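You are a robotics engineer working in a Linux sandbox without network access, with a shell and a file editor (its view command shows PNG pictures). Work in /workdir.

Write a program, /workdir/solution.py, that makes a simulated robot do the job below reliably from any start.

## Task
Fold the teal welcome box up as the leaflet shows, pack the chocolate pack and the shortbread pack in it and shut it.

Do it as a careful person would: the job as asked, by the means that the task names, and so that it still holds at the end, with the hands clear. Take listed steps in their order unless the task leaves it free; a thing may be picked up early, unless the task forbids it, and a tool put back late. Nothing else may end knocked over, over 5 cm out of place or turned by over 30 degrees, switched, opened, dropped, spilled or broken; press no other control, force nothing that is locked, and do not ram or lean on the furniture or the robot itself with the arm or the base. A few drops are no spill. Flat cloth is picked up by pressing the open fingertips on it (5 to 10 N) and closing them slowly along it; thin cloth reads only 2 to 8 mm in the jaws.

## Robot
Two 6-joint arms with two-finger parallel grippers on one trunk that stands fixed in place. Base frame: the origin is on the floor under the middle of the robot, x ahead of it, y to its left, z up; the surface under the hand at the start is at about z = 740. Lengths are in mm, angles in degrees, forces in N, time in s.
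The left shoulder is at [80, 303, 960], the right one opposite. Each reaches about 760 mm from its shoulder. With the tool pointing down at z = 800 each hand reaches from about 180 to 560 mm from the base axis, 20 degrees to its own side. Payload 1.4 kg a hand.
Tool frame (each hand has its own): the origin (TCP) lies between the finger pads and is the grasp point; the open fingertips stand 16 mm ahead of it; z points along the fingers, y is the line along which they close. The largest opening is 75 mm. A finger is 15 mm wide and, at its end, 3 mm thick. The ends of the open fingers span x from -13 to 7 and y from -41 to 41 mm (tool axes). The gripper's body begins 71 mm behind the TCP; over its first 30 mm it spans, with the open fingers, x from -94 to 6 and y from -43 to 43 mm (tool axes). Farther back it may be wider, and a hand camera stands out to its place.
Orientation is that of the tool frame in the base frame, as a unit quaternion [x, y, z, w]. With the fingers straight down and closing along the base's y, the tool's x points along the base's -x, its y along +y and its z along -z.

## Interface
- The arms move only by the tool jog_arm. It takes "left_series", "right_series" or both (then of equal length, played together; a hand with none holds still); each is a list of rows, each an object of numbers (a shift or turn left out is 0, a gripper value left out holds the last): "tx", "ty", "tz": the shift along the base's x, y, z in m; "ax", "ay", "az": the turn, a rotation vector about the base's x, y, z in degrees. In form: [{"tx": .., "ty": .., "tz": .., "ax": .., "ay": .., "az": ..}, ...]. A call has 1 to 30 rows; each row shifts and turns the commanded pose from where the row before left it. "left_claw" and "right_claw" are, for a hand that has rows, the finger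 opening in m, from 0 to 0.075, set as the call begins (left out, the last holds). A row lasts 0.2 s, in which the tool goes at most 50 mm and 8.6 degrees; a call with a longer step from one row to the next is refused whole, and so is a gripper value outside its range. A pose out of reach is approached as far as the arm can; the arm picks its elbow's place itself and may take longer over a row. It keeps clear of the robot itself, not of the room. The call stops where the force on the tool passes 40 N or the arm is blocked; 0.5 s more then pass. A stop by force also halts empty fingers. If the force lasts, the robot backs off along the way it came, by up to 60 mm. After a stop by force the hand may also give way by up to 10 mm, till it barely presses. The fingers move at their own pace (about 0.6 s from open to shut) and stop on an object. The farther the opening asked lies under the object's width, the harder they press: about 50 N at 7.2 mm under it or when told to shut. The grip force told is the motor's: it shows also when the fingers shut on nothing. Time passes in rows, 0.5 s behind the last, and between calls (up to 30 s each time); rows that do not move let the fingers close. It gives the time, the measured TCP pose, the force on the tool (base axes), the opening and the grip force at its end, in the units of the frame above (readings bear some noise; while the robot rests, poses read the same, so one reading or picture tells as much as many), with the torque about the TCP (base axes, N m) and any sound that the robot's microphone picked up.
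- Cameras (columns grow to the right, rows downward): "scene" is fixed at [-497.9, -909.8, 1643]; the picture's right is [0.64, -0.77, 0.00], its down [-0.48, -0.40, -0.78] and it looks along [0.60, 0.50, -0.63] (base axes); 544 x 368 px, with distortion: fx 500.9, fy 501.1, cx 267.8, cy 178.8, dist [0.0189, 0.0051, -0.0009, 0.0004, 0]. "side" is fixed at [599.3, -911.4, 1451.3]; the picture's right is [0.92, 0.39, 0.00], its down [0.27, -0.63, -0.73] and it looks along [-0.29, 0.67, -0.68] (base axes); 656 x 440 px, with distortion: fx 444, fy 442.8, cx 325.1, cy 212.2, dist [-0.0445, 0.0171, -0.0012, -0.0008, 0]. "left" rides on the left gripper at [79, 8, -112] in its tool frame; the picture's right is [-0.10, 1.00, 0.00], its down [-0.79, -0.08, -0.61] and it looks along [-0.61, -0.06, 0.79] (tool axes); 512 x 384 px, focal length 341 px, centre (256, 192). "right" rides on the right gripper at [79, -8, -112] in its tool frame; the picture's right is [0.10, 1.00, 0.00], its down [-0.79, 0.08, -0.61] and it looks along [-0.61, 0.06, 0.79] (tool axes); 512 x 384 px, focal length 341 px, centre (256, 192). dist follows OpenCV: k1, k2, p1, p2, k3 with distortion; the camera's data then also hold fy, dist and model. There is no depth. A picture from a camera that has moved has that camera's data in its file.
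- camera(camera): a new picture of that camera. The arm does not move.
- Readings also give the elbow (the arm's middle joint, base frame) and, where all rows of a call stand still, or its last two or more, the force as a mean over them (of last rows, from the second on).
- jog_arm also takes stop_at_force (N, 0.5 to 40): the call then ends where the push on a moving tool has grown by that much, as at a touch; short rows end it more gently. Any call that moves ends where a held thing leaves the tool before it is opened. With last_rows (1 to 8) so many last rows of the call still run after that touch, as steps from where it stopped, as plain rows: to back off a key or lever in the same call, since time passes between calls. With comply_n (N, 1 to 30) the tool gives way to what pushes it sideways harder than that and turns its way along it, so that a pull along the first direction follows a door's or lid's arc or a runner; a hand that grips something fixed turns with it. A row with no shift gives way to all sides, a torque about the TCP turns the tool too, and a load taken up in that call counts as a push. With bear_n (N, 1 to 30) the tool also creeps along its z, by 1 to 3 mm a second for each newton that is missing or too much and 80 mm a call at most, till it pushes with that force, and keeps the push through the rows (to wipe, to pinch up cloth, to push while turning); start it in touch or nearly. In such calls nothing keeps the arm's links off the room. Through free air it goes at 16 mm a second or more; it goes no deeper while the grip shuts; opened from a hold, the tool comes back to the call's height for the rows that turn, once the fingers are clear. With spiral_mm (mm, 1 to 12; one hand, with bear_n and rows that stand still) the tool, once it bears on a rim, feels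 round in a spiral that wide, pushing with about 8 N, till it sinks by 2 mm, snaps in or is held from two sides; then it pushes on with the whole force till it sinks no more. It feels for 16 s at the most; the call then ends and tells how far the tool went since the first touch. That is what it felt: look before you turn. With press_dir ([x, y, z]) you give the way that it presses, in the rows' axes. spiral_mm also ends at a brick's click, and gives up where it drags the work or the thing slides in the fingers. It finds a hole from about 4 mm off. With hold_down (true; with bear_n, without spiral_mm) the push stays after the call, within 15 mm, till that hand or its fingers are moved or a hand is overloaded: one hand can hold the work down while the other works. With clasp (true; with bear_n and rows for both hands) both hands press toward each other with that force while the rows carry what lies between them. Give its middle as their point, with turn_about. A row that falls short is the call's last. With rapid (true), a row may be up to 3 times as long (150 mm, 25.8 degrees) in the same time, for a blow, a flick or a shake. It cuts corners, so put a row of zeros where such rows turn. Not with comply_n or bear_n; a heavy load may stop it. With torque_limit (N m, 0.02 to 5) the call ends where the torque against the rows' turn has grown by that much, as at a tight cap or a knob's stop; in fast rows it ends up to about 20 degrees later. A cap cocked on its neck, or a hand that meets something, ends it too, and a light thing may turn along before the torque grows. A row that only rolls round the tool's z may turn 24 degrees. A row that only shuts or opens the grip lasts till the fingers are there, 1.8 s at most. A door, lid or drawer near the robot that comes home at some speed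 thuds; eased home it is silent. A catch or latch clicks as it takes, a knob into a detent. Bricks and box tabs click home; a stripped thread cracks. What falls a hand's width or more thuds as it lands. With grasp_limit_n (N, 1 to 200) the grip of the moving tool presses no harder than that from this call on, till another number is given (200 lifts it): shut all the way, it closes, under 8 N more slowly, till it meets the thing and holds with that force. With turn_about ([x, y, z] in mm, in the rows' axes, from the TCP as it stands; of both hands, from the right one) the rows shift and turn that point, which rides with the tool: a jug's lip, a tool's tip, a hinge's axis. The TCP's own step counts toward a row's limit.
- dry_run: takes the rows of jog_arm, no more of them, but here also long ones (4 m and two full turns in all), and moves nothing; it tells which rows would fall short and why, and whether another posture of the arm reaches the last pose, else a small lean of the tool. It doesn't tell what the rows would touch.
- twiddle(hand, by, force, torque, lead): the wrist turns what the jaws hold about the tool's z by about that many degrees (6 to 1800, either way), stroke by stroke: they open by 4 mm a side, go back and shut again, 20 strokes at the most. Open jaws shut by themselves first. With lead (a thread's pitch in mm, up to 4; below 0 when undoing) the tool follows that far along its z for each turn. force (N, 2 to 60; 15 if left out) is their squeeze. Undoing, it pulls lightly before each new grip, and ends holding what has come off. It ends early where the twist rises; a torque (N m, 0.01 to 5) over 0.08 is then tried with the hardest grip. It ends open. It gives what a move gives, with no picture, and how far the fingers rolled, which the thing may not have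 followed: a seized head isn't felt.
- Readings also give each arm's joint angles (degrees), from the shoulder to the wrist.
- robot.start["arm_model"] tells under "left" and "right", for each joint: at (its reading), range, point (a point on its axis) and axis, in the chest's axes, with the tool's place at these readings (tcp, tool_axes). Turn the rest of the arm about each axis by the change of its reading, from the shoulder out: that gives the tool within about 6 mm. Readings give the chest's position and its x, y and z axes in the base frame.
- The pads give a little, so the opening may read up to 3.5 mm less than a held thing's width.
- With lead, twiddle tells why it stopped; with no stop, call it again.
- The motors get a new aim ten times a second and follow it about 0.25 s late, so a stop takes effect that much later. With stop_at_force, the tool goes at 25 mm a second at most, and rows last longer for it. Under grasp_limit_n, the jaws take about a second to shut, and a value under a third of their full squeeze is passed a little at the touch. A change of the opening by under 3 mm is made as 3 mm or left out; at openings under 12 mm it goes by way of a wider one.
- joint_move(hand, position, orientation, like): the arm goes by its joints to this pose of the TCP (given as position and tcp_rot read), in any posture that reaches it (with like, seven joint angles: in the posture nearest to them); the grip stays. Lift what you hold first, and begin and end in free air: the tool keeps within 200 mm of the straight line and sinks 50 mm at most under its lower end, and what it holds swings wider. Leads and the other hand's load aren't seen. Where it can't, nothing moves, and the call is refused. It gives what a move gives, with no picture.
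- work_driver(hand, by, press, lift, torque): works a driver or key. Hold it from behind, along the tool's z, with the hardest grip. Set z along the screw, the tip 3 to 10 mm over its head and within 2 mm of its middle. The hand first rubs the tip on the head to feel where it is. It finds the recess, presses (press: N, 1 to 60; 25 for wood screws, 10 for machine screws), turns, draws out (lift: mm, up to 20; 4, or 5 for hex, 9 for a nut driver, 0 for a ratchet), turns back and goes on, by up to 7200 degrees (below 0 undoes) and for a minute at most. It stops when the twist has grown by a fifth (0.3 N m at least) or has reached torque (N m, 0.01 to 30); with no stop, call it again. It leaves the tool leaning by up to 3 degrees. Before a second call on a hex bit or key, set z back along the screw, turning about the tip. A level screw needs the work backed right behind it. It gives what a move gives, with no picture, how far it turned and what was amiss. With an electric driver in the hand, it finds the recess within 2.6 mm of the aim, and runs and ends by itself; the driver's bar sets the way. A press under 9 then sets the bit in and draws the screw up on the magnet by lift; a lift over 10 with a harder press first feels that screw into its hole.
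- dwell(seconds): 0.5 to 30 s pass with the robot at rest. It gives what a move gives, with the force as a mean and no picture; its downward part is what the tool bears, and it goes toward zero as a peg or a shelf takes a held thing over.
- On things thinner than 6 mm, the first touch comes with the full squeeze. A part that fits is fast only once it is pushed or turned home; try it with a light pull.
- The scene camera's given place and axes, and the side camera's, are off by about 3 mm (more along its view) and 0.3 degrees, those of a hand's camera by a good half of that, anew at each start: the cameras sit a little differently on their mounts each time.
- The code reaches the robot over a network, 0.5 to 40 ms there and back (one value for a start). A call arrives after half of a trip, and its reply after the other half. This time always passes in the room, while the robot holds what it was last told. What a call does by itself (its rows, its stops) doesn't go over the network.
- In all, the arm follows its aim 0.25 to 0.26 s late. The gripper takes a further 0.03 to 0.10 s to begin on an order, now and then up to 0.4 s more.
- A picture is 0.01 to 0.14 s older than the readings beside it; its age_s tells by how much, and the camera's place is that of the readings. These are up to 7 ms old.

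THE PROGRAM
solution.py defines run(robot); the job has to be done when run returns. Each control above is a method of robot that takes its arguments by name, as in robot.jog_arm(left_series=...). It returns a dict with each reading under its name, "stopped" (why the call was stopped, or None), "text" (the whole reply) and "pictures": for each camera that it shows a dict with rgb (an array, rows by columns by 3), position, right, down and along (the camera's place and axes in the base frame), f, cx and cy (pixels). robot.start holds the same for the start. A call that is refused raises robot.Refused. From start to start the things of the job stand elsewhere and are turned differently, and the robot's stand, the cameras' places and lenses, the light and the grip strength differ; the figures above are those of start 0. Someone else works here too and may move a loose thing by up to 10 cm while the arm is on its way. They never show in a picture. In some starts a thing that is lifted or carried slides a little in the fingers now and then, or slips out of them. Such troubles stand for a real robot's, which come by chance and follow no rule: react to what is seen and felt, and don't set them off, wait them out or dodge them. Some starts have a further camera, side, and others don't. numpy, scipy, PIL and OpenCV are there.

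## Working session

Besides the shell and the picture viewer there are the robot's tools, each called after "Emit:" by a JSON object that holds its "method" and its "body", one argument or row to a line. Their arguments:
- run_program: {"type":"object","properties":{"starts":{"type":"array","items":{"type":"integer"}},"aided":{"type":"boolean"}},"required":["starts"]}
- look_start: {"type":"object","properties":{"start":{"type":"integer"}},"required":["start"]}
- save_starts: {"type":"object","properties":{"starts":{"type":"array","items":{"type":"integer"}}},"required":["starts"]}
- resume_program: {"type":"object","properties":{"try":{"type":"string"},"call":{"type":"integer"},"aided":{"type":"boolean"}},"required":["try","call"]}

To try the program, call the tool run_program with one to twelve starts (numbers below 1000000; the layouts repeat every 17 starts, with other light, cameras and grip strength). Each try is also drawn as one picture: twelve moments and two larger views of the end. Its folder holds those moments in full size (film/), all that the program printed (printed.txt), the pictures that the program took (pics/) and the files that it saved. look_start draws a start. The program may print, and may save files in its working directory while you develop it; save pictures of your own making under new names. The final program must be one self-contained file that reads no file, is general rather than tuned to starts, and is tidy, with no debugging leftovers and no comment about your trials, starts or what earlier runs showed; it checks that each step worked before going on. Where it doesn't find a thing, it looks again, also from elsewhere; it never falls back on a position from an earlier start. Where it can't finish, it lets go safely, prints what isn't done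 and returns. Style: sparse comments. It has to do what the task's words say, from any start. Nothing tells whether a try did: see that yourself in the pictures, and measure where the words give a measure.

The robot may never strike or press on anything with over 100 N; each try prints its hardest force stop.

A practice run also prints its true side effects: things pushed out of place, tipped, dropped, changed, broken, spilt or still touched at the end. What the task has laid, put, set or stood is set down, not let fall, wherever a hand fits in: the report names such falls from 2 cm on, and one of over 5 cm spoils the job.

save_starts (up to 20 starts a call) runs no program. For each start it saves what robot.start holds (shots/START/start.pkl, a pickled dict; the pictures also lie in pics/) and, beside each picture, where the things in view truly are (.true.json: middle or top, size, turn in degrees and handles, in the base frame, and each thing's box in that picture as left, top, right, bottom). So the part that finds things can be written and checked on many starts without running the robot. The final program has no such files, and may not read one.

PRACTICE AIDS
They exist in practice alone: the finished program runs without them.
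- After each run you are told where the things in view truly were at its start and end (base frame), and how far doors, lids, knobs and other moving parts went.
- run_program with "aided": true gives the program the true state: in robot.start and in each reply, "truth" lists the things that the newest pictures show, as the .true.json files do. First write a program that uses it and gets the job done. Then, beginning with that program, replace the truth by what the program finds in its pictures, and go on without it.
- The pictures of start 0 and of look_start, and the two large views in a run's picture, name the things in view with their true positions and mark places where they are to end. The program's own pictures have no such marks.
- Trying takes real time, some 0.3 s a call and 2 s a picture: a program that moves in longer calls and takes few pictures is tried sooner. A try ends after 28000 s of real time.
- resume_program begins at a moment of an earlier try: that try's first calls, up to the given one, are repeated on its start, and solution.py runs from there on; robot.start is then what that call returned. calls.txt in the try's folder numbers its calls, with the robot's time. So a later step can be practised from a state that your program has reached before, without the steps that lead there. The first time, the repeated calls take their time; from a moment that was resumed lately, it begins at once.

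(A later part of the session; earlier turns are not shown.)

```bash
cd /workdir/dev; cat plan.py job.py
```

```text
from see import *
from functools import lru_cache
from scipy.spatial import ConvexHull, cKDTree

# ---------------------------------------------------------------- room to move


def surface(corners, step):
    points = [corners]
    for a, b, c in corners[ConvexHull(corners).simplices]:
        n = int(max(np.linalg.norm(b - a), np.linalg.norm(c - a), np.linalg.norm(c - b)) / step) + 1
        i, j = np.indices((n + 1, n + 1)).reshape(2, -1)
        points.append(a + (np.outer(i, b - a) + np.outer(j, c - a))[i + j <= n] / n)
    points = np.vstack(points)
    return points[np.unique(np.round(points / step), axis=0, return_index=True)[1]]


@lru_cache(None)
def hand_cloud(width):
    return np.vstack([surface(piece, 6 if k in (0, 4) else 14) for k, piece in enumerate(hand_pieces(width))])


def arm_spine(hand, q):
    """Points along the links, which are about 42 mm in radius."""
    o, axes, _, _ = chain(hand, q)
    t = np.linspace(0, 1, 6)[:, None]
    return np.vstack([a + (b - a) * t for a, b in ((o[1], o[2]), (o[2], o[3]), (o[3], o[4]))])


PANEL_CLOUDS = []
for _k in range(len(NAMES)):
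    _cells = np.argwhere(BLANK[::5, ::5] == _k)[:, ::-1] * 5.0 - [160, 210]
    PANEL_CLOUDS.append(np.vstack([np.c_[_cells, np.zeros(len(_cells))], EDGE_POINT[EDGE_PANEL == _k]]))


def box_cloud(place, angles):
    return np.vstack([c @ R.T + t for c, R, t in zip(PANEL_CLOUDS, *panel_frames(place, angles))])


def box_distance(points, corners):
    return np.linalg.norm(np.maximum(np.maximum(corners.min(0) - points, points - corners.max(0)), 0), axis=1).min()


MAST = cuboid((-60, -50, 0), (45, 50, 1500))


class Space:
    """What one hand has to keep clear of."""

    def __init__(self, arm, other, postures, things, fixtures):
        """postures: the joint angles and openings that the other arm has or will have."""
        self.arm = arm
        poses = [(*real_fk(other.hand, q, other.cal), width) for q, width in postures]
        self.other_hand = cKDTree(np.vstack([hand_cloud(round(width)) @ R.T + p for p, R, width in poses]))
        self.other_arm = cKDTree(np.vstack([arm_spine(other.hand, q) for q, _ in postures]))
        self.things, self.fixtures = cKDTree(things), cKDTree(fixtures)

    def guarded(self, q, width):
        """Distance of a commanded pose from where the robot's own guard would hold it back."""
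        p, R = fk(self.arm.hand, q)
        local = hand_cloud(round(width))
        return min(box_distance(local[local[:, 0] < 8] @ R.T + p, PLATFORM) - 43,
                   box_distance(local[local[:, 0] >= 8] @ R.T + p, PLATFORM) - 29)

    def rate(self, poses):
        """How well the hand fits into these poses (position, axes, opening, push): 1 is roomy, under 0 it does not."""
        solved = [self.arm.solve(*pose[:2]) for pose in poses]
        marks = [min(margin for _, margin in solved) / RAD - 6]
        if marks[0] < 0 or max(np.abs(a[0] - b[0]).max() for a in solved for b in solved) > 3.3:
            return -1.0
        work = rest = guard = np.inf
        for (p, R, width, push), (q, _) in zip(poses, solved):
            local = hand_cloud(round(width))
            cloud = local @ R.T + p
            work = min(work, self.things.query(cloud, distance_upper_bound=40)[0].min(), cloud[local[:, 2] < -20, 2].min() - TABLE)
            rest = min(rest, self.gaps(q, width)[1])
            lead = self.arm.strain(q, push)
            guard = min(guard, self.guarded(q, width), self.guarded(q + lead, width))
            marks.append(min((q + lead - Q_LO).min(), (Q_HI - q - lead).min()) / RAD - 3)
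        self.marks = np.array([min(marks) / 16, (work - 4) / 14, (rest - 10) / 25, (guard - 8) / 20])
        return min(self.marks.min(), 1)

    def gaps(self, q, width):
        """Distances to the work and the table, and to the robot and the furniture."""
        p, R = real_fk(self.arm.hand, q, self.arm.cal)
        cloud, spine = hand_cloud(round(width)) @ R.T + p, arm_spine(self.arm.hand, q)

        def near(tree, points, bound=70):
            return min(tree.query(points, distance_upper_bound=bound)[0].min(), bound)
        work = min(near(self.things, cloud), cloud[:, 2].min() - TABLE)
        rest = min(near(self.other_hand, cloud), near(self.other_arm, cloud, 112) - 42, near(self.other_hand, spine, 112) - 42,
                   near(self.other_arm, spine, 154) - 84, near(self.fixtures, cloud), near(self.fixtures, spine, 112) - 42,
                   box_distance(cloud, PLATFORM) - 12, self.guarded(q, width) + 15, box_distance(cloud, MAST), box_distance(spine, MAST) - 42)
        return work, rest


def joint_line(hand, a, b, step=40.0, turn=7.0):
    reach = np.linalg.norm(jacobian(hand, (a + b) / 2) @ (b - a) * [1, 1, 1, 0, 0, 0])
    n = int(np.ceil(max(reach / step, np.abs(b - a).max() / RAD / turn, 1)))
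    return [a + (b - a) * (k + 1) / n for k in range(n)]


def frame(z, y):
    """Tool axes with the fingers along z and closing as nearly along y as can be."""
    z = unit(z)
    y = unit(y - z * (z @ y))
    return np.c_[np.cross(y, z), y, z]


def heading(degrees):
    return np.array([np.cos(degrees * RAD), np.sin(degrees * RAD), 0])


def leaning(toward, lean, spin):
    """Tool axes: fingers down with the camera on the side spin, then tipped by lean so that they point toward a heading."""
    return rot(np.cross(heading(toward), UP) * lean * RAD) @ rz((spin - 180) * RAD) @ DOWN
from plan import *


class Trouble(Exception):
    pass


class Pack:
    def __init__(self, size, centre, yaw):
        self.size, self.centre, self.yaw = np.array(size, float), np.array(centre, float), yaw

    def corners(self):
        return cuboid(-self.size / 2, self.size / 2) @ rz(self.yaw).T + self.centre

    def cloud(self):
        return surface(self.corners(), 6)


class Cell(Rig):
    """The robot with what it knows of the table."""

    def __init__(self, robot):
        super().__init__(robot)
        self.belief = Belief(self.arms)
        self.fixtures = np.array([[2000.0, 0, 0]])
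        self.packs = {}
        self.random = np.random.default_rng(0)

    def spot(self, x, y, z=0.0):
        """A point of the box's frame (z over the table) in the room."""
        place = self.belief.place
        return rz(place[2]) @ [x, y, z] + [place[0], place[1], TABLE]

    def way(self, x, y, z=0.0):
        return rz(self.belief.place[2]) @ [x, y, z]

    def in_box(self, p):
        return (p - self.spot(0, 0)) @ rz(self.belief.place[2])

    def space(self, hand, skip=None, postures=None):
        """The room for a hand; for work on the panels in skip, without these and without what lies flat."""
        frames = zip(NAMES, PANEL_CLOUDS, *panel_frames(self.belief.place, self.belief.angles))
        things = [cloud @ R.T + t for name, cloud, R, t in frames if name not in (skip or ())]
        things = np.vstack(things + [pack.cloud() for pack in self.packs.values()] + [[[3000, 0, 1000]]])
        other = self.arms[OTHER[hand]]
        return Space(self.arms[hand], other, postures or [(other.q, other.width)],
                     things if skip is None else things[things[:, 2] > TABLE + 8], self.fixtures)

    def beside(self, move):
        """The room for the other hand during a move."""
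        arm = self.arms[move.hand]
        return self.space(OTHER[move.hand], (), [(arm.solve(*pose[:2])[0], pose[2]) for pose in move.outline()])

    def choose(self, moves, skip):
        """The moves that fit while the other hand is parked, best first. A move has a hand, an outline of poses and a cost."""
        spaces = {hand: self.space(hand, skip, [(ik(OTHER[hand], *HOME[OTHER[hand]])[0], 75)]) for hand in SIGN}
        for move in moves:
            move.fit = spaces[move.hand].rate(move.outline())
        return sorted((move for move in moves if move.fit > 0), key=lambda move: move.cost - move.fit)

    def route(self, hand, goal, width, space=None, room=25.0):
        """Joint rows from here to the goal angles that keep clear of everything, or None."""
        arm, space = self.arms[hand], space or self.space(hand)
        start = arm.aim if arm.synced else arm.q
        width = max(width, arm.width)
        ends = [np.array(space.gaps(q, width)) for q in (start, goal)]

        def raised(q, by):
            p, R = fk(hand, q)
            inward = unit([60 - p[0], 300 * SIGN[hand] - p[1], 0])
            for lean, back in ((0, 0), (10, 0), (20, 0), (20, 40), (30, 80)):
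                up, margin = ik(hand, p + by * UP + back * inward, rot(np.cross(UP, inward) * lean * RAD) @ R)
                if margin > 0.05:
                    return up
            return q

        def clear(rows):
            tips = np.array([fk(hand, q)[0] for q in [start] + rows])
            gone = np.r_[0, np.cumsum(np.linalg.norm(np.diff(tips, axis=0), axis=1))][1:]
            for q, s in zip(rows, gone):
                need = np.minimum(room, np.minimum(ends[0] + 0.25 * s, ends[1] + 0.25 * (gone[-1] - s)) - 3)
                if (np.array(space.gaps(q, width)) < need).any():
                    return False
            return True
        home = ik(hand, *HOME[hand])[0]
        for first, last, via in ((0, 0, []), (0, 60, []), (60, 0, []), (60, 60, []), (120, 120, []), (200, 200, []),
                                 (60, 60, [home]), (140, 140, [home]), (220, 220, [home])):
            stops = [start] + ([raised(start, first)] if first else []) + via + ([raised(goal, last)] if last else []) + [goal]
            if clear([q for a, b in zip(stops, stops[1:]) for q in joint_line(hand, a, b, 20, 5)]):
                return [q for a, b in zip(stops, stops[1:]) for q in joint_line(hand, a, b)]
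        return None

    def travel(self, hand, p, R, width=None, room=25.0):
        arm = self.arms[hand]
        if not arm.synced:
            self.sync(arm)
        goal, margin = arm.solve(p, R)
        rows = self.route(hand, goal, arm.width if width is None else width, room=room) if margin > 0.02 else None
        if rows is None:
            raise Trouble(f'the {hand} hand has no free way to {np.round(p)}')
        self.run_rows(hand, rows, width)

    def run_rows(self, hand, rows, width=None):
        arm = self.arms[hand]
        rows = rows[:-1] + [rows[-1] + 0.3 * (([arm.aim] + rows)[-2] - rows[-1]), rows[-1]]
        moved = rows[-1] - ([arm.aim] * 3 + rows)[-4]
        if self.play({hand: [arm.command(q) for q in rows]}, None if width is None else {hand: width}):
            arm.learn(moved * (moved * arm.push > 0) * (np.abs(arm.push) == 1))

    def picture(self, name):
        return self.robot.camera(camera=name)['pictures'][name]

    def look(self, name):
        return self.belief.update(name, self.picture(name))[1]

    def worth(self, hand, q, blank):
        """How much a picture from these joint angles would tell."""
        belief, arm = self.belief, self.arms[hand]
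        kept, arm.q = arm.q, q
        view = belief.view(hand, blank)
        A = belief.sensitivity(hand, blank)
        arm.q = kept
        uv, n, outer, J, _ = visible_edges(view, belief.place, belief.angles)
        if len(uv) < 10:
            return 0.0
        J = J[outer & (sample(view.hidden, uv[:, None])[:, 0] == 0) & view.inside(uv, 100, 15)]
        H = J.T @ J
        noise = np.diag(np.r_[np.full(3, 0.6), np.full(3, 0.12 * RAD), np.zeros(len(H) - 6)] ** 2)
        H = H @ np.linalg.inv(np.eye(len(H)) + noise @ H)
        return np.linalg.slogdet(np.eye(len(H)) + A @ belief.P @ A.T @ H)[1] * min(1, len(J) / 60)

    def survey(self, hand, at=None, spread=110.0, tries=24):
        """Take the hand's camera where it learns most about the box, and look."""
        arm, space = self.arms[hand], self.space(hand)
        if not arm.synced:
            self.sync(arm)
        blank = dict(rgb=np.zeros((384, 512, 3), np.uint8), f=340.6, cx=256, cy=192)
        unsure = np.sqrt(np.trace(self.belief.P[self.belief.SLOT[hand], self.belief.SLOT[hand]][3:6, 3:6])) > 4 * RAD
        centre = self.spot(0, 30) if at is None else at
        options = []
        for _ in range(600):
            aim = centre + np.r_[self.random.uniform(-spread, spread, 2), 0]
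            ahead = np.degrees(np.arctan2(aim[1] - 300 * SIGN[hand], aim[0] - 60))
            R = leaning(ahead + self.random.uniform(-90, 90), self.random.uniform(-10, 40), ahead + 180 + self.random.uniform(-95, 95))
            sight = R @ unit([-0.42, 0, 0.9])
            p = aim - sight * self.random.uniform(210, 360) - R @ arm.mount[0]
            q, margin = ik(hand, p, R)
            if margin > 0.15 and sight[2] < -0.5 and min(space.gaps(q, 75)) > (60 if unsure else 35):
                options.append((self.worth(hand, q, blank) - 0.7 * np.abs(q - arm.q).max(), len(options), q))
                if len(options) == tries:
                    break
        for _, _, q in sorted(options, reverse=True)[:6]:
            rows = self.route(hand, q, 75, space, 45 if unsure else 25)
            if rows:
                self.run_rows(hand, rows, 75)
                return self.look(hand)
        return 0.0

    def park(self, hand):
        self.travel(hand, *HOME[hand])


OTHER = {'left': 'right', 'right': 'left'}
HOME = {h: (np.array([290, 400 * s, 990.0]), leaning(20 * s, 15, 180 + 20 * s)) for h, s in SIGN.items()}
```

```bash
cd /workdir/dev; cat folds.py
```

```text
from job import *

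# ---------------------------------------------------------------- folding

LENGTH = {'side': 49.2, 'inner': 48.1, 'flap': 40.8, 'wing': 40.8}
PLACES = {'side': (0, -35, 35), 'inner': (0, -15, 15), 'flap': (0, -40, 40), 'wing': (222, 205, 240)}
STIFFNESS = 90.0


def carried_by(name):
    return [n for n, moved in zip(NAMES, MOVED_BY[:, CREASES.index(name)]) if moved]


def sets_to(angle):
    """Where a crease comes to rest after it has been held at an angle."""
    return max(0.65 * (angle - 11), 0)


def swung(pose, origin, turn):
    R = rot(turn)
    return origin + R @ (pose[0] - origin), R @ pose[1]


def lowest_corner(R, ys):
    corners = np.array([(x, y, 16.0) for x in (-5, 6) for y in ys])
    return corners[(corners @ R[2]).argmin()]


def bearing(hand, p):
    return np.degrees(np.arctan2(p[1] - 300 * SIGN[hand], p[0] - 60))


def give(cell, hand, pose, push):
    """How far the arm yields to a push."""
    q = ik(hand, *pose)[0]
    return np.linalg.norm(jacobian(hand, q)[:3] @ cell.arms[hand].strain(q, push / 10)) * 10


class Hold:
    """Shut fingers pressing the card on the table."""
    push = -20 * UP

    def __init__(self, cell, hand, x, y, turn, lean, spin):
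        self.hand, self.options = hand, (hand, x, y, turn, lean, spin)
        at = cell.spot(x, y, 2 * HALF)
        ahead = bearing(hand, at)
        self.R = leaning(ahead + turn, lean, ahead + spin)
        self.tip = lowest_corner(self.R, (-3, 3))
        self.p = at - self.R @ self.tip
        self.cost = give(cell, hand, (self.p, self.R), self.push) / 300

    def outline(self):
        return [(self.p, self.R, 0, self.push), (self.p + 45 * UP, self.R, 0, 0 * UP)]


class Pinch:
    """One finger stands on the flat card behind a crease while the other draws the panel up and over."""
    push = -13 * UP

    def __init__(self, cell, name, back, top, hand, flip, lean, shift):
        self.hand, self.flip, self.back, self.top, self.options = hand, flip, back, top, (hand, flip, lean, shift, top)
        _, at, axis, _ = PANELS[name]
        self.length = LENGTH[name.strip('+-')]
        self.wide = min(self.length + back + 6, 75)
        self.axis = cell.way(*axis)
        self.out = np.cross(UP, self.axis)
        self.origin = cell.spot(*(np.add(at, np.abs(axis) * shift)), HALF)
        self.R = frame(-UP + np.tan(lean * RAD) * self.axis, -flip * self.out)
        self.corner = lowest_corner(self.R, [0])[0]
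        self.cost = 0.03 * (shift != PLACES[name.strip('+-')][0]) + give(cell, hand, self.pose(top, 50), self.push) / 250 + abs(lean) / 200 - top / 60

    def inner(self, width):
        return np.array([self.corner, self.flip * (width / 2 + 3), 16])

    def tips(self, arm):
        """Where the readings put the inner and the outer fingertip: out from the crease, and up."""
        p, R = arm.pose()
        tips = np.array([self.inner(arm.width), [self.corner, -self.flip * arm.width / 2, 16]]) @ R.T + p - self.origin
        return np.c_[tips @ self.out, tips[:, 2]]

    def pose(self, roll, width, height=0.0):
        R = rot(self.axis * roll * RAD) @ self.R
        return self.origin - self.back * self.out + (HALF + height) * UP - R @ self.inner(width), R

    def opening(self, angle):
        """The opening at which the fingertip holds the panel at an angle past upright."""
        return (self.back * np.sin(angle * RAD) + HALF * (1 + np.cos(angle * RAD))) / np.sin((angle - self.top) * RAD) - 3

    def outline(self):
        return [(*self.pose(roll, width, height), width, self.push * (height == 0))
                for roll, width, height in ((0, self.wide, 40), (-5, self.wide, 0), (self.top, self.wide, 0), (self.top, 30, 0))]


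class Grasp:
    """A panel held by its faces and turned about its crease, between the angles low and high."""

    def __init__(self, cell, name, low, high, hand, flip, lean, shift):
        self.hand, self.low, self.high, self.options = hand, low, high, (hand, flip, lean, shift, low, high)
        parent, at, axis, _ = PANELS[name]
        R, t = (part[NAMES.index(parent)] for part in panel_frames(cell.belief.place, cell.belief.angles))
        self.length = LENGTH[name.strip('+-')]
        self.origin = R @ [*np.add(at, np.abs(axis) * shift), 0] + t
        self.axis, self.normal = R @ [*axis, 0], R[:, 2]
        self.out = np.cross(self.normal, self.axis)
        self.R = frame(-self.out * np.cos(lean * RAD) + self.axis * np.sin(lean * RAD), flip * self.normal)
        self.tip = np.array([6.0 if self.R[:, 0] @ self.out < 0 else -5.0, 0, 16])
        self.cost = 0.03 * (shift != PLACES[name.strip('+-')][0]) + abs(lean) / 200 + (low - high) / 60

    def along(self, angle):
        return self.out * np.cos(angle * RAD) + self.normal * np.sin(angle * RAD)

    def pose(self, angle, depth=18.0):
        R = rot(self.axis * angle * RAD) @ self.R
        return self.origin + self.along(angle) * (self.length - depth) - R @ self.tip, R

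    def edge(self, angle):
        return self.origin + self.along(angle) * self.length - self.along(angle + 90) * HALF

    def depth(self, angle, gap):
        """How deep the edge of a low panel can lie between the fingers."""
        face = self.along(self.low + 90)
        return min((self.edge(angle)[2] - (gap + 3) * face[2] - TABLE) / self.along(self.low)[2], 20)

    def scoop(self, angle, width, depth, gap=0.0):
        """The open hand with its outer finger behind the edge of a low panel."""
        R = self.pose(self.low)[1]
        return self.edge(angle) - depth * self.along(self.low) + (width / 2 - gap) * self.along(self.low + 90) - R @ self.tip, R

    def outline(self):
        return [(*self.scoop(20, 60, depth, 8), 60, 0 * UP) for depth in (-30, 14)] + [
            (*self.pose(angle), 3, 0 * UP) for angle in np.linspace(self.low, self.high, 4)]


class Drag:
    """Both open fingertips pressing on the card and taking it along."""

    def __init__(self, cell, place, hand, y, spin, lean):
        self.hand, self.options = hand, (hand, y, spin, lean)
        at, now = cell.spot(0, y, 2 * HALF), cell.belief.place
        across = heading(bearing(hand, at) + spin)
        self.R = frame(-UP + np.tan(lean * RAD) * np.cross(across, UP), across)
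        self.tip = lowest_corner(self.R, [0])
        self.p, self.centre = at - self.R @ self.tip, cell.spot(0, 0)
        self.shift, self.turn = np.r_[place[:2] - now[:2], 0], (place[2] - now[2] + np.pi) % (2 * np.pi) - np.pi
        self.cost = 0.1 * (abs(y) != 106) + give(cell, hand, (self.p, self.R), -9 * UP) / 200

    def at(self, t, height=0.0):
        p, R = swung((self.p, self.R), self.centre, UP * self.turn * t)
        return p + self.shift * t + height * UP, R

    def outline(self):
        return [(*self.at(t, height), 75, -9 * UP * (height == 0)) for t, height in ((0, 40), (0, 0), (0.5, 0), (1, 0), (1, 40))]


class Folder(Cell):
    def wait(self, seconds):
        self.take(self.robot.dwell(seconds=seconds))

    def drag(self, place):
        moves = [Drag(self, place, hand, y, spin, lean) for hand in SIGN for y in (-106, 0, 106, 200)
                 for spin in range(0, 360, 30) for lean in (-25, -10, 10, 25)]
        drag = self.choose(moves, ())[0]
        hand = drag.hand
        self.note('drag', None, drag.options)
        self.travel(hand, *drag.at(0, 25), 75)
        self.go(hand, *drag.at(0, -1), 8)
        self.follow({hand: [(*drag.at(0), -9 * UP)] * 2}, point=drag.tip)
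        start = self.arms[hand].pose()
        way = drag.at(1)[0] - drag.p
        n = int(max(np.linalg.norm(way) / 10, abs(drag.turn) / RAD / 2)) + 2
        pull = 4 * way / (np.linalg.norm(way) + 5) - 9 * UP
        self.follow({hand: [(*drag.at(k / n), pull) for k in range(n + 1)]}, point=drag.tip)
        extra, twist = np.zeros(3), 0.0
        for _ in range(4):
            p, R = self.arms[hand].pose()
            short, askew = (way - p + start[0]) * [1, 1, 0], drag.turn - rotvec(R @ start[1].T)[2]
            self.note(' short', hand, short, round(askew / RAD, 1))
            if np.linalg.norm(short) < 4 and abs(askew) < 1.5 * RAD:
                break
            extra, twist = extra + short, twist + askew
            goal = drag.at(1)
            self.follow({hand: [(goal[0] + extra, rz(twist) @ goal[1], pull)] * 2}, point=drag.tip)
        p, R = self.arms[hand].pose()
        self.follow({hand: [(p, R, -5 * UP)] + [(p + height * UP, R) for height in (2, 12, 25, 40)]})
        self.belief.place[:] += [*drag.shift[:2], drag.turn]
        self.belief.loosen(6, 4)
        return hand

    def pair(self, moves, skip, spots):
        """The best move together with the other hand's hold on one of the spots."""
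        moves = self.choose(moves, skip)[:14]
        holds = self.choose([Hold(self, hand, x, y, turn, lean, spin) for hand in {OTHER[move.hand] for move in moves}
                             for x, y in spots for turn in (-60, -30, 0, 30, 60) for lean in (20, 40) for spin in (90, 180, 270)], ())
        best = (-np.inf, None, None)
        for move in moves:
            space = self.beside(move)
            for hold in holds:
                if hold.hand != move.hand and min(move.fit, hold.fit) - move.cost - hold.cost > best[0]:
                    fit = min(move.fit, hold.fit, (space.gaps(space.arm.solve(hold.p, hold.R)[0], 0)[1] - 10) / 25)
                    if fit > 0:
                        best = max(best, (fit - move.cost - hold.cost, move, hold), key=lambda b: b[0])
        if best[1] is None:
            raise Trouble('there is no room for both hands')
        self.note('pair', None, best[1].options, round(best[1].fit, 2), best[2].options, round(best[0] + best[1].cost + best[2].cost, 2))
        return best[1:]

    def hold(self, hold):
        hand = hold.hand
        self.travel(hand, hold.p + 30 * UP, hold.R, 0)
        self.go(hand, hold.p - UP, hold.R, 8)
        self.follow({hand: [(hold.p - UP, hold.R, share * hold.push) for share in (0.25, 0.5, 0.75, 1)]}, point=hold.tip)

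    def unhold(self, hold):
        self.follow({hold.hand: [(hold.p, hold.R, share * hold.push) for share in (0.6, 0.3, 0)] +
                     [(hold.p + height * UP, hold.R) for height in (10, 25, 45)]}, point=hold.tip)

    def pinch_for(self, name, back, tops):
        pinches = self.choose([Pinch(self, name, back, top, hand, flip, lean, shift) for hand in SIGN for flip in (1, -1) for top in tops
                               for lean in (-35, -25, -12, 12, 25, 35) for shift in PLACES[name.strip('+-')]], carried_by(name))
        if not pinches:
            raise Trouble(f'no hand can get at the {name}')
        self.note(name, None, pinches[0].options, round(pinches[0].fit, 2), round(back))
        return pinches[0]

    def stand(self, pinch, states, claw=None, share=1.0, **options):
        """Roll and open the hand about its standing fingertip."""
        hand = pinch.hand
        return self.follow({hand: [pinch.pose(roll, width, -1) for roll, width in states]}, None if claw is None else {hand: claw},
                           {hand: share * pinch.push}, point=pinch.inner(states[-1][1]), **options)

    def anchor(self, pinch, rise):
        width = pinch.wide
        self.travel(pinch.hand, *pinch.pose(0, width, rise + 20), width)
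        self.land(pinch.hand, *pinch.pose(0, width), pinch.inner(width), within=2.5, care=np.outer(pinch.out, pinch.out))
        self.stand(pinch, [(0, width)], share=0.5, rest=0)
        self.stand(pinch, [(0, width)])
        self.note('stand', pinch)

    def level(self, pinch, drop):
        """Roll till the outer fingertip is this much lower than the inner one. Returns the roll that does it."""
        arm, roll = self.arms[pinch.hand], 0.0
        for _ in range(8):
            missing = drop + np.diff(pinch.tips(arm)[:, 1])[0]
            if missing < 0.3:
                break
            roll -= np.clip(0.9 * missing, 0.5, 2)
            self.stand(pinch, [(roll, pinch.wide)], rest=0)
        self.note('level', pinch, round(roll, 1))
        return roll

    def jaws(self, pinch, roll, width, step=9.0):
        """Change the opening in steps, the hand moving so that the standing finger stays."""
        now = self.arms[pinch.hand].width
        for w in np.linspace(now, width, int(abs(width - now) / step) + 2)[1:]:
            self.stand(pinch, [(roll, w)], w, rest=0)

    def leave(self, pinch, roll):
        width = self.arms[pinch.hand].width
        self.stand(pinch, [(roll, width)], share=0.3, rest=0)
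        self.follow({pinch.hand: [pinch.pose(roll * (1 - k / 6), width, 12 * k) for k in range(1, 7)]})

    def nip(self, pinch, roll):
        """Close on the panel's edge, lightly: a hard squeeze would pop it off the fingertip."""
        arm, claw, squeeze = self.arms[pinch.hand], pinch.length - 5, []
        for width in (claw + 8, claw + 4, claw):
            self.stand(pinch, [(roll, claw + 8)], width, share=0.35, rest=0)
            squeeze.append(arm.grip)
        for _ in range(11):
            self.stand(pinch, [(roll, pinch.length + 3)], claw)
            squeeze.append(arm.grip)
            if 4.5 < arm.grip < 8.5:
                break
            if arm.grip < 2.5:
                claw -= 3.1
            else:
                claw += (arm.grip - 6.5) / 4.4
                self.grip(pinch.hand, claw + 3.6, 1)
        self.note('nip', pinch, squeeze)

    def pry(self, pinch, angle):
        """Pinch a low panel between its edge and its crease, and roll it up till it keeps a bend."""
        arm = self.arms[pinch.hand]
        self.anchor(pinch, pinch.length * np.sin(max(angle, 0) * RAD))
        roll = self.level(pinch, self.random.uniform(3.5, 4.3) if angle < 6 else 2.5)
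        self.nip(pinch, roll)
        width = pinch.length + 3
        for rolls in np.array_split(np.linspace(roll, pinch.top, int(pinch.top / 3))[1:], 4):
            self.stand(pinch, [(r, width) for r in rolls], rest=0)
            self.note(f' roll {rolls[-1]:.0f}', None, arm.width, arm.grip)
        if arm.grip > 2:
            self.wait(6)
        self.stand(pinch, [(pinch.top, width + 12)], arm.width + 12)
        self.leave(pinch, pinch.top)

    def overfold(self, pinch, angle):
        self.anchor(pinch, pinch.length)
        self.stand(pinch, [(roll, 75) for roll in np.linspace(0, pinch.top, 6)])
        for a in np.linspace(angle - 36, angle, 3):
            self.jaws(pinch, pinch.top, pinch.opening(a))
            self.note(f'over {a:.0f}', pinch)
            self.wait(2)
        self.wait(6)
        self.note('held', pinch)
        self.jaws(pinch, pinch.top, 70, 14)
        self.leave(pinch, pinch.top)

    def grasp_for(self, name, lows, highs):
        grasps = self.choose([Grasp(self, name, low, high, hand, flip, lean, shift) for hand in SIGN for flip in (1, -1)
                              for low in lows for high in highs for lean in (-45, -30, -15, 0, 15, 30, 45)
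                              for shift in PLACES[name.strip('+-')]], carried_by(name))
        if not grasps:
            raise Trouble(f'no hand can take hold of the {name}')
        self.note(name, None, grasps[0].options, round(grasps[0].fit, 2))
        return grasps[0]

    def seize(self, grasp, angle):
        """Take a panel that rests at this angle by its faces. It rights itself between the closing fingers."""
        hand, arm, depth = grasp.hand, self.arms[grasp.hand], grasp.depth(angle, 0)
        self.travel(hand, *grasp.scoop(angle, 60, -25, 8), 60)
        self.go(hand, *grasp.scoop(angle, 60, -4, 8), 8)
        self.go(hand, *grasp.scoop(angle, 60, depth + 1, 8), 6, rest=0)
        down = -4 * UP * (depth < 20)
        self.follow({hand: [(*grasp.scoop(angle, 60, depth + 1, 8), down)]})
        self.note('down', hand, self.in_box(grasp.scoop(angle, 60, depth, 8)[0]), self.in_box(arm.pose()[0]), round(depth, 1))
        angles = np.linspace(angle, grasp.low, 7)
        widths = np.minimum((depth * np.sin((grasp.low - angles) * RAD) + 3) / np.cos((grasp.low - angles) * RAD), 44)
        claw, trace = 60, []
        for a, width, ahead in zip(np.r_[angle, angles], np.r_[widths[0], widths], np.r_[widths[:-1], 0, 0]):
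            claw = max(min(ahead - 1, claw - 3.1), 0)
            self.follow({hand: [(*grasp.scoop(a, width, depth), down * (a < angles[3]))]}, {hand: claw}, rest=0)
            trace.append(f'{arm.width:.0f}/{arm.grip:.0f}')
        self.note('shut', hand, *trace)
        return depth if arm.width > 1.2 else 0

    def bend(self, grasp, depth, start, end):
        angles = np.linspace(start, end, int(abs(end - start) / 5) + 2)[1:]
        self.follow({grasp.hand: [grasp.pose(angle, depth) for angle in angles]})
        self.note(f'bend {end:.0f}', grasp.hand)

    def release(self, grasp, depth, angle):
        self.grip(grasp.hand, 30)
        self.note('open', grasp.hand)
        self.go(grasp.hand, *grasp.pose(angle, -25), 12)

    def check(self, hand, name, angle, spread):
        """See where a crease has come to rest."""
        self.belief.expect(name, angle, spread)
        self.belief.loosen(6, 2)
        if self.look(hand) < 0.6 or self.belief.doubt(name) > 1.5:
            _, at, axis, _ = PANELS[name]
            self.survey(hand, self.spot(*np.add(at, np.abs(axis) * PLACES[name.strip('+-')][0])), 50)
        return self.belief.angle(name)

    def raise_panel(self, name, highs):
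        length = LENGTH[name.strip('+-')]
        for _ in range(10):
            angle = self.belief.angle(name)
            if angle > sets_to(highs[0]) - 6:
                return
            if angle < 11:
                pinch = self.pinch_for(name, 8, (28, 36, 44))
                self.pry(pinch, angle)
                self.check(pinch.hand, name, 14, 9)
                continue
            grasp = self.grasp_for(name, (65, 72, 80), highs)
            depth, rest = self.seize(grasp, angle), sets_to(grasp.high)
            if depth:
                self.bend(grasp, depth, grasp.low, grasp.high)
                self.wait(9)
                self.note('held')
                self.bend(grasp, depth, grasp.high, rest + 4)
            self.release(grasp, depth, rest if depth else grasp.low)
            self.check(grasp.hand, name, rest if depth else angle, 10)
        raise Trouble(f'the {name} does not stay up')
```

```bash
cd /workdir/dev; cat harness.py xb.py x7.py x6.py mock.py off.py
```

```text
import pickle as _pk, copy as _cp, os as _os
np.set_printoptions(precision=1, suppress=True, linewidth=200)
_LOG = open('log.txt', 'w'); MOCK = bool(_os.environ.get('MOCK'))
def log(*a):
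    print(*a, file=_LOG, flush=True)
class Spy:
    def __init__(self, robot, n=0):
        self._r, self.n, self.start, self.Refused = robot, n, robot.start, robot.Refused
        self.truth, self.trace, self.job, self.t, self.loud, self.said = {}, [], None, 0, 0, {}
        self.note(robot.start)
    def note(self, r):
        for t in r.get('truth') or []:
            self.truth[t['name'].replace('teal welcome ', '')] = t
    def __getattr__(self, name):
        f = getattr(self._r, name)
        def call(**k):
            r = f(**k); self.n += 1; self.note(r); self.t = r.get('time', self.t)
            extra = [l for l in r['text'].split('\n') if l and not l.startswith(('stops so far', 'time', 'left_', 'right_', 'chest', 'right joints', 'left joints', 'taken', 'stops so far'))]
            if extra:
                self.loud = getattr(self, 'loud', 0) + 1 if 'out of reach' in extra[0] else 0
                if self.loud < 4: log('   !', self.n, name, ' | '.join(extra).replace('out of reach, approached as far as the arm can', 'short')[:260])
            self.trace.append((self.n, name, k, {a: b for a, b in r.items() if a != 'pictures'}, {h: (a.cmd, a.push.copy(), a.synced) for h, a in self.job.arms.items()} if self.job else None))
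            return r
        return call
    SHORT = {'right side': 'side+', 'left side': 'side-', 'right front ear': 'front ear+', 'left front ear': 'front ear-', 'right back ear': 'back ear+', 'left back ear': 'back ear-', 'front wall': 'front', 'wall top': 'top', 'inner wall': 'inner', 'back wall': 'back', 'lid': 'lid', 'lid flap': 'flap', 'right lid wing': 'wing+', 'left lid wing': 'wing-'}
    def angles(self):
        return {s: self.truth['box ' + n]['now'] for n, s in self.SHORT.items() if 'box ' + n in self.truth}
    def tell(self):
        b = self.truth.get('box')
        if not b: return ''
        return f"T {b['centre'][0]:.0f},{b['centre'][1]:.0f} y{b['yaw']:.0f} " + (f"z{b['centre'][2]:.0f} t{b['tilt']} " if b['tilt'] or b['centre'][2] > 743 else '') + self.news()
    def news(self):
        out = {k: v for k, v in self.angles().items() if abs(v - self.said.get(k, 0)) > 1.6}; self.said.update(out)
        return ' '.join(f"{k.replace('ront ','').replace('ack ','')}={v:.0f}" for k, v in out.items())
def save(job, tag):
    d = {'arms': {h: dict(a.__dict__) for h, a in job.arms.items()}, 'x': job.belief.x, 'P': job.belief.P, 'n': job.robot.n, 'truth': job.robot.truth,
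         'job': {k: v for k, v in job.__dict__.items() if k not in ('arms', 'belief', 'robot', 'packs')}, 'packs': {n: dict(p.__dict__) for n, p in job.packs.items()}}
    _pk.dump(d, open(f'ck_{tag}.pkl', 'wb')); log('== checkpoint', tag, 'call', job.robot.n, 't', job.robot.t)
def load(cls, robot, path):
    d = _pk.load(open(path, 'rb')); job = cls.__new__(cls); job.__dict__.update(d['job'])
    job.robot = Spy(robot, d['n']); job.robot.truth = {**d['truth'], **job.robot.truth}; job.robot.job = job; job.arms = {}
    for h, a in d['arms'].items():
        job.arms[h] = Arm.__new__(Arm); job.arms[h].__dict__.update({k: v for k, v in a.items() if not hasattr(Arm, k)})
    job.packs = {}
    for n, p in d.get('packs', {}).items(): job.packs[n] = Pack.__new__(Pack); job.packs[n].__dict__.update(p)
    job.belief = Belief(job.arms); job.belief.x, job.belief.P = d['x'], d['P']
    if MOCK: robot.adopt(job)
    return job
def finish(job):
    _pk.dump(job.robot.trace, open('trace.pkl', 'wb'))

_look = Cell.look
def _logged_look(self, name):
    if MOCK: return 1.0
    pic = self.picture(name)
    _pk.dump((name, pic, {h: dict(a.__dict__) for h, a in self.arms.items()}, self.belief.x.copy(), self.belief.P.copy(), dict(self.robot.truth)), open(f'v{self.robot.n:03d}.pkl', 'wb'))
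    v, share = self.belief.update(name, pic)
    log('look', self.robot.n, name, round(share, 2), self.belief.place[:2], round(self.belief.place[2] / RAD, 1), 'err', ' '.join(f"{k.replace('ront ','').replace('ack ','')}{self.belief.angle(k) - v:+.0f}" for k, v in self.robot.angles().items() if abs(self.belief.angle(k) - v) > 2.5), '|', self.robot.tell())
    return share
Cell.look = _logged_look
def snap(self, name):
    if MOCK: return
    pic = self.picture(name)
    _pk.dump((name, pic, {h: dict(a.__dict__) for h, a in self.arms.items()}, self.belief.x.copy(), self.belief.P.copy(), dict(self.robot.truth)), open(f'v{self.robot.n:03d}.pkl', 'wb'))
Cell.snap = snap
def _note(self, tag, P=None, *more):
    s = ''
    if isinstance(P, Pinch):
        A = self.arms[P.hand]; t = P.tips(A)
        s = f"in {t[0]} out {t[1]} w {A.width} g {A.grip}"
    elif P in SIGN:
        A = self.arms[P]; p, R = A.pose(); s = f'tip {self.in_box(p + 16 * R[:, 2])} w {A.width}'
    log(self.robot.n, tag, s, *more, self.robot.tell())
Cell.note = _note
def tell_belief(J, guess={}):
    if MOCK:
        for n, a in guess.items(): J.belief.expect(n, a, 1.5)
        return
    J.snap('scene')
    for n, a in J.robot.angles().items(): J.belief.expect(n, a, 1.5)
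    b = J.robot.truth['box']; d = np.array(b['centre'][:2]) - J.belief.place[:2]
    J.belief.place[:2] += d; J.belief.place[2] = b['yaw'] * RAD; J.belief.loosen(2, 1)
def tell_packs(J):
    for n, size in (('chocolate pack', (115, 50, 19)), ('shortbread pack', (110, 52, 21))):
        t = J.robot.truth[n]; J.packs[n] = Pack(size, t['centre'], t['yaw'] * RAD)
def move_to(J, x, y, yaw=180):
    place = np.array([x, y, yaw * RAD])
    for _ in range(3):
        d = place - J.belief.place; d[2] = (d[2] + np.pi) % (2 * np.pi) - np.pi
        if np.hypot(*d[:2]) < 12 and abs(d[2]) < 4 * RAD: break
        hand = J.drag(place); J.survey(hand); J.park(hand)
def others_off(J, hand):
    o = OTHER[hand]
    if np.linalg.norm(J.arms[o].pose()[0] - HOME[o][0]) > 40: J.park(o)
_ch = Cell.choose
def _choose(self, moves, skip):
    r = _ch(self, moves, skip)
    if r and not isinstance(r[0], Hold) and not getattr(self, 'paired', False): others_off(self, r[0].hand)
    return r
Cell.choose = _choose
def run(robot):
    J = load(Folder, robot, '/workdir/runs/024_start10/ck_placed.pkl'); robot = J.robot
    try:
        J.snap('scene'); tell_packs(J)
        move_to(J, 355, -25)
        for name in ('side-', 'wing-', 'flap'):
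            J.raise_panel(name, (130, 142)); save(J, name)
        move_to(J, 410, -25)
        for name in ('side+', 'wing+'):
            J.raise_panel(name, (130, 142)); save(J, name)
        J.park('left'); J.park('right'); save(J, 'all')
    except Trouble as e: log(e)
    finally: finish(J)
def run(robot):
    J = load(Cell, robot, '/workdir/runs/014_start10/ck_ready.pkl'); robot = J.robot; B = J.belief
    L, A = J.arms['left'], J.arms['right']
    def tip(A, o): p, R2 = A.pose(); return J.in_box(p + R2 @ o)
    out = J.way(-1, 0)
    R = frame(-UP - .25 * out + np.tan(30 * RAD) * J.way(0, -1), -out); o = tipoff(R, 0, 0)
    def pose(a, r=27, off=0):
        c, s = np.cos(a * RAD), np.sin(a * RAD)
        return J.spot(-91.5 - r * c - (4.5 + off) * s, 25, 1.5 + r * s - (4.5 + off) * c) - R @ o, R
    def st(tag): log(tag, tip(A, o), A.force, np.degrees(A.behind), robot.tell())
    home = J.spot(-132, 25, 28) - R @ o, R
    log(A.solve(*home)[1])
    J.go('right', *home, 10); st('at')
    for a, f, wait in ((128, 4, 20), (128, 4, 0), (128, 4, 0), (128, 4, 0), (128, 4, 0), (128, 4, 20), (100, 2, 0), (100, 2, 0), (138, 5, 20)):
        path = [(*pose(b, 37), f * b / a * (-np.sin(b * RAD) * out + np.cos(b * RAD) * UP)) for b in np.linspace(60, a, 10)]
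        J.follow({'right': path}, point=o); st(f'fold {a}')
        if wait: robot.dwell(seconds=wait); st('wait')
        J.follow({'right': [pose(b, 28, 0) for b in np.linspace(a, 70, 8)] + [home]}); st('  free')
    J.snap('right'); J.snap('scene')
    save(J, 'end'); finish(J)
import os, sys, runpy, time, numpy as np
os.environ['MOCK'] = '1'; os.makedirs('/tmp/mock', exist_ok=True); os.chdir('/tmp/mock')
from scipy.spatial.transform import Rotation as Rot
G = runpy.run_path('/workdir/solution.py')
class Mock:
    class Refused(Exception): pass
    def __init__(s): s.start = {}; s.t = 0; s.n = 0
    def adopt(s, job): s.job = job; s.w = {h: a.width for h, a in job.arms.items()}
    def reply(s):
        r = {'stopped': None, 'text': '', 'time': s.t}; s.n += 1
        for h, a in s.job.arms.items():
            p, R = G['fk'](h, a.aim)
            r.update({h + '_position': p, h + '_tcp_rot': Rot.from_matrix(R).as_quat(), h + '_width': s.w[h], h + '_wrist_force': [0, 0, 0], h + '_grip_force': 9})
        return r
    def jog_arm(s, **k):
        for h in s.w:
            if h + '_claw' in k: assert 0 <= k[h + '_claw'] <= .075 and h + '_series' in k; s.w[h] = max(k[h + '_claw'] * 1000, 2)
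            s.t += .2 * len(k.get(h + '_series', []))
        return s.reply()
    def joint_move(s, **k): return s.reply()
    def dwell(s, seconds): s.t += seconds; return s.reply()
m = Mock(); t = time.time()
try: G['run'](m)
finally: print('mock calls', m.n, 'sim', round(m.t), 'real', round(time.time() - t))
# offline access to a checkpoint
import os, runpy, numpy as np
os.environ['MOCK'] = '1'; os.makedirs('/tmp/mock', exist_ok=True); os.chdir('/tmp/mock')
G = runpy.run_path('/workdir/solution.py'); G = G['run'].__globals__; globals().update({k: v for k, v in G.items() if not k.startswith('__')})
class R0:
    start = {}; Refused = Exception
    def adopt(s, j): pass
def ck(path, cls=None): return load(cls or Folder, R0(), '/workdir/runs/' + path)
def marks(J, moves, skip, beside=None, n=6):
    out = []
    for m in moves:
        other = J.arms[OTHER[m.hand]]
        poses = beside.outline() if beside else [(*HOME[other.hand], 75)]
        S = J.space(m.hand, skip, [(other.solve(*p[:2])[0], p[2]) for p in poses]); S.marks = np.full(4, -9.)
        f = S.rate(m.outline()); out.append((f - m.cost, m.options, round(f, 2), round(m.cost, 2), np.round(S.marks, 2).tolist()))
    for o in sorted(out, key=lambda o: -o[0])[:n]: print(*o[1:])
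```

View /workdir/start0/pics/000_side.png

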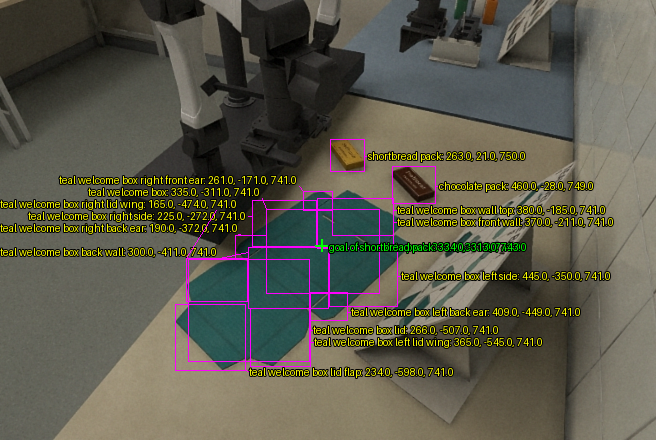

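```bash
cd /workdir; ls; ls runs | tail -5; ls runs/031_start10 | head -50; cat shots/10/pics/000_scene.true.json 2>/dev/null | head -c 3500; ls shots/10 shots/10/pics
```

```text
dev
pics
runs
shots
solution.py
start0
028_start10
029_start10
030_start10
031_start10
032_start10
calls.txt
ck_all.pkl
ck_flap.pkl
ck_side+.pkl
ck_side-.pkl
ck_wing+.pkl
ck_wing-.pkl
film
film.png
log.txt
pics
printed.txt
solution.py
trace.pkl
v037.pkl
v045.pkl
v062.pkl
v083.pkl
v096.pkl
v098.pkl
v116.pkl
v118.pkl
v138.pkl
v140.pkl
v156.pkl
v158.pkl
v184.pkl
v186.pkl
v203.pkl
v205.pkl
v219.pkl
v221.pkl
v234.pkl
v236.pkl
v263.pkl
v276.pkl
v278.pkl
v287.pkl
v295.pkl
v321.pkl
v349.pkl
v371.pkl
v381.pkl
v391.pkl
v402.pkl
v404.pkl
v417.pkl
v419.pkl
v440.pkl
v442.pkl
{"time_s": 0.0, "things": [{"name": "teal welcome box", "centre": [354.0, -43.0, 741.0], "size": [183.0, 163.0, 3.0], "yaw": 177.0, "tilt": 0, "foot_top_z": [740.0, 743.0], "box": [236, 164, 323, 218]}, {"name": "chocolate pack", "centre": [479.0, 314.0, 749.0], "size": [115.0, 50.0, 19.0], "yaw": 81.0, "tilt": 0, "foot_top_z": [740.0, 759.0], "box": [263, 109, 279, 124]}, {"name": "teal welcome box inside", "top": [354.0, -45.0, 743.0], "size": [156.0, 126.0], "yaw": 177.0}, {"name": "shortbread pack", "centre": [265.0, 203.0, 750.0], "size": [110.0, 52.0, 21.0], "yaw": 0.0, "tilt": 0, "foot_top_z": [740.0, 761.0], "box": [220, 133, 237, 152]}, {"name": "teal welcome box right side", "centre": [238.0, -37.0, 741.0], "moves": "turns", "axis": [0.06, 1.0, 0.0], "pivot": [263.0, -38.0, 741.0], "now": 0.0, "shut_open": [90.0, 0.0], "box": [220, 179, 256, 222]}, {"name": "teal welcome box inner wall", "centre": [363.0, 118.0, 741.0], "handles": [[364.0, 134.0, 741.0]], "moves": "turns", "axis": [1.0, -0.06, 0.0], "pivot": [362.0, 94.0, 741.0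], "now": 0.0, "shut_open": [90.0, 0.0], "box": [227, 144, 289, 167]}, {"name": "teal welcome box right front ear", "centre": [244.0, 70.0, 741.0], "handles": [[250.0, 93.0, 741.0]], "moves": "turns", "axis": [1.0, -0.06, 0.0], "pivot": [242.0, 41.0, 741.0], "now": -0.0, "shut_open": [90.0, 0.0], "box": [218, 167, 235, 183]}, {"name": "teal welcome box wall top", "centre": [362.0, 91.0, 741.0], "moves": "turns", "axis": [1.0, -0.06, 0.0], "pivot": [361.0, 87.0, 741.0], "now": -0.0, "shut_open": [90.0, 0.0], "box": [231, 153, 290, 167]}, {"name": "teal welcome box right back ear", "centre": [232.0, -142.0, 741.0], "handles": [[235.0, -164.0, 741.0]], "moves": "turns", "axis": [-1.0, 0.06, 0.0], "pivot": [233.0, -115.0, 741.0], "now": 0.0, "shut_open": [90.0, 0.0], "box": [238, 216, 262, 236]}, {"name": "teal welcome box front wall", "centre": [360.0, 63.0, 741.0], "moves": "turns", "axis": [1.0, -0.06, 0.0], "pivot": [359.0, 38.0, 741.0], "now": -0.0, "shut_open": [90.0, 0.0], "box": [230, 154, 297, 179]}, {"name": "teal welcome box back wall", "centre": [348.0, -150.0, 741.0], "moves": "turns", "axis": [-1.0, 0.06, 0.0], "pivot": [349.0, -125.0, 741.0], "now": -0.0, "shut_open": [90.0, 0.0], "box": [256, 200, 331, 231]}, {"name": "teal welcome box left side", "centre": [470.0, -50.0, 741.0], "moves": "turns", "axis": [-0.06, -1.0, 0.0], "pivot": [445.0, -49.0, 741.0], "now": 0.0, "shut_open": [90.0, 0.0], "box": [298, 161, 339, 199]}, {"name": "teal welcome box right lid wing", "centre": [237.0, -248.0, 741.0], "handles": [[222.0, -258.0, 741.0]], "moves": "turns", "axis": [0.06, 1.0, 0.0], "pivot": [256.0, -246.0, 741.0], "now": 0.0, "shut_open": [90.0, 0.0], "box": [256, 232, 287, 274]}, {"name": "teal welcome box left front ear", "centre": [476.0, 57.0, 741.0], "handles":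 [[467.0, 81.0, 741.0]], "moves": "turns", "axis": [1.0, -0.06, 0.0], "pivot": [475.0, 28.0, 741.0], "now": -0.0, "shut_open": [90.0, 0.0], "box": [291, 150, 313, 164]}, {"name": "teal welcome box left back ear", "centre": [464.0, -155.0, 741.0], "handles": [[453.0, -176.0, 741.0]], "moves": "turns", "axis": [-1.0, 0.06, 0.0], "pivot": [466.0, -128.0, 741.0], "now": 0.0, "shut_open": [90.0, 0.0], "box": [323, 195, 345, 213]}, {"name": "teal welcome box lid", "centre": [342.0, -250.0, 741.0], "moves": "turns", "axis": [-1.0, 0.06, 0.0], "pivot": [347.0, -174.0, 741.0], "now": 0.0, "shut_open": [90.0, 0.0], "box": [265, 213, 359, 277]}]shots/10:
pics
start.pkl

shots/10/pics:
000_left.json
000_left.png
000_left.true.json
000_right.json
000_right.png
000_right.true.json
000_scene.json
000_scene.png
000_scene.true.json
000_side.json
000_side.png
000_side.true.json
```

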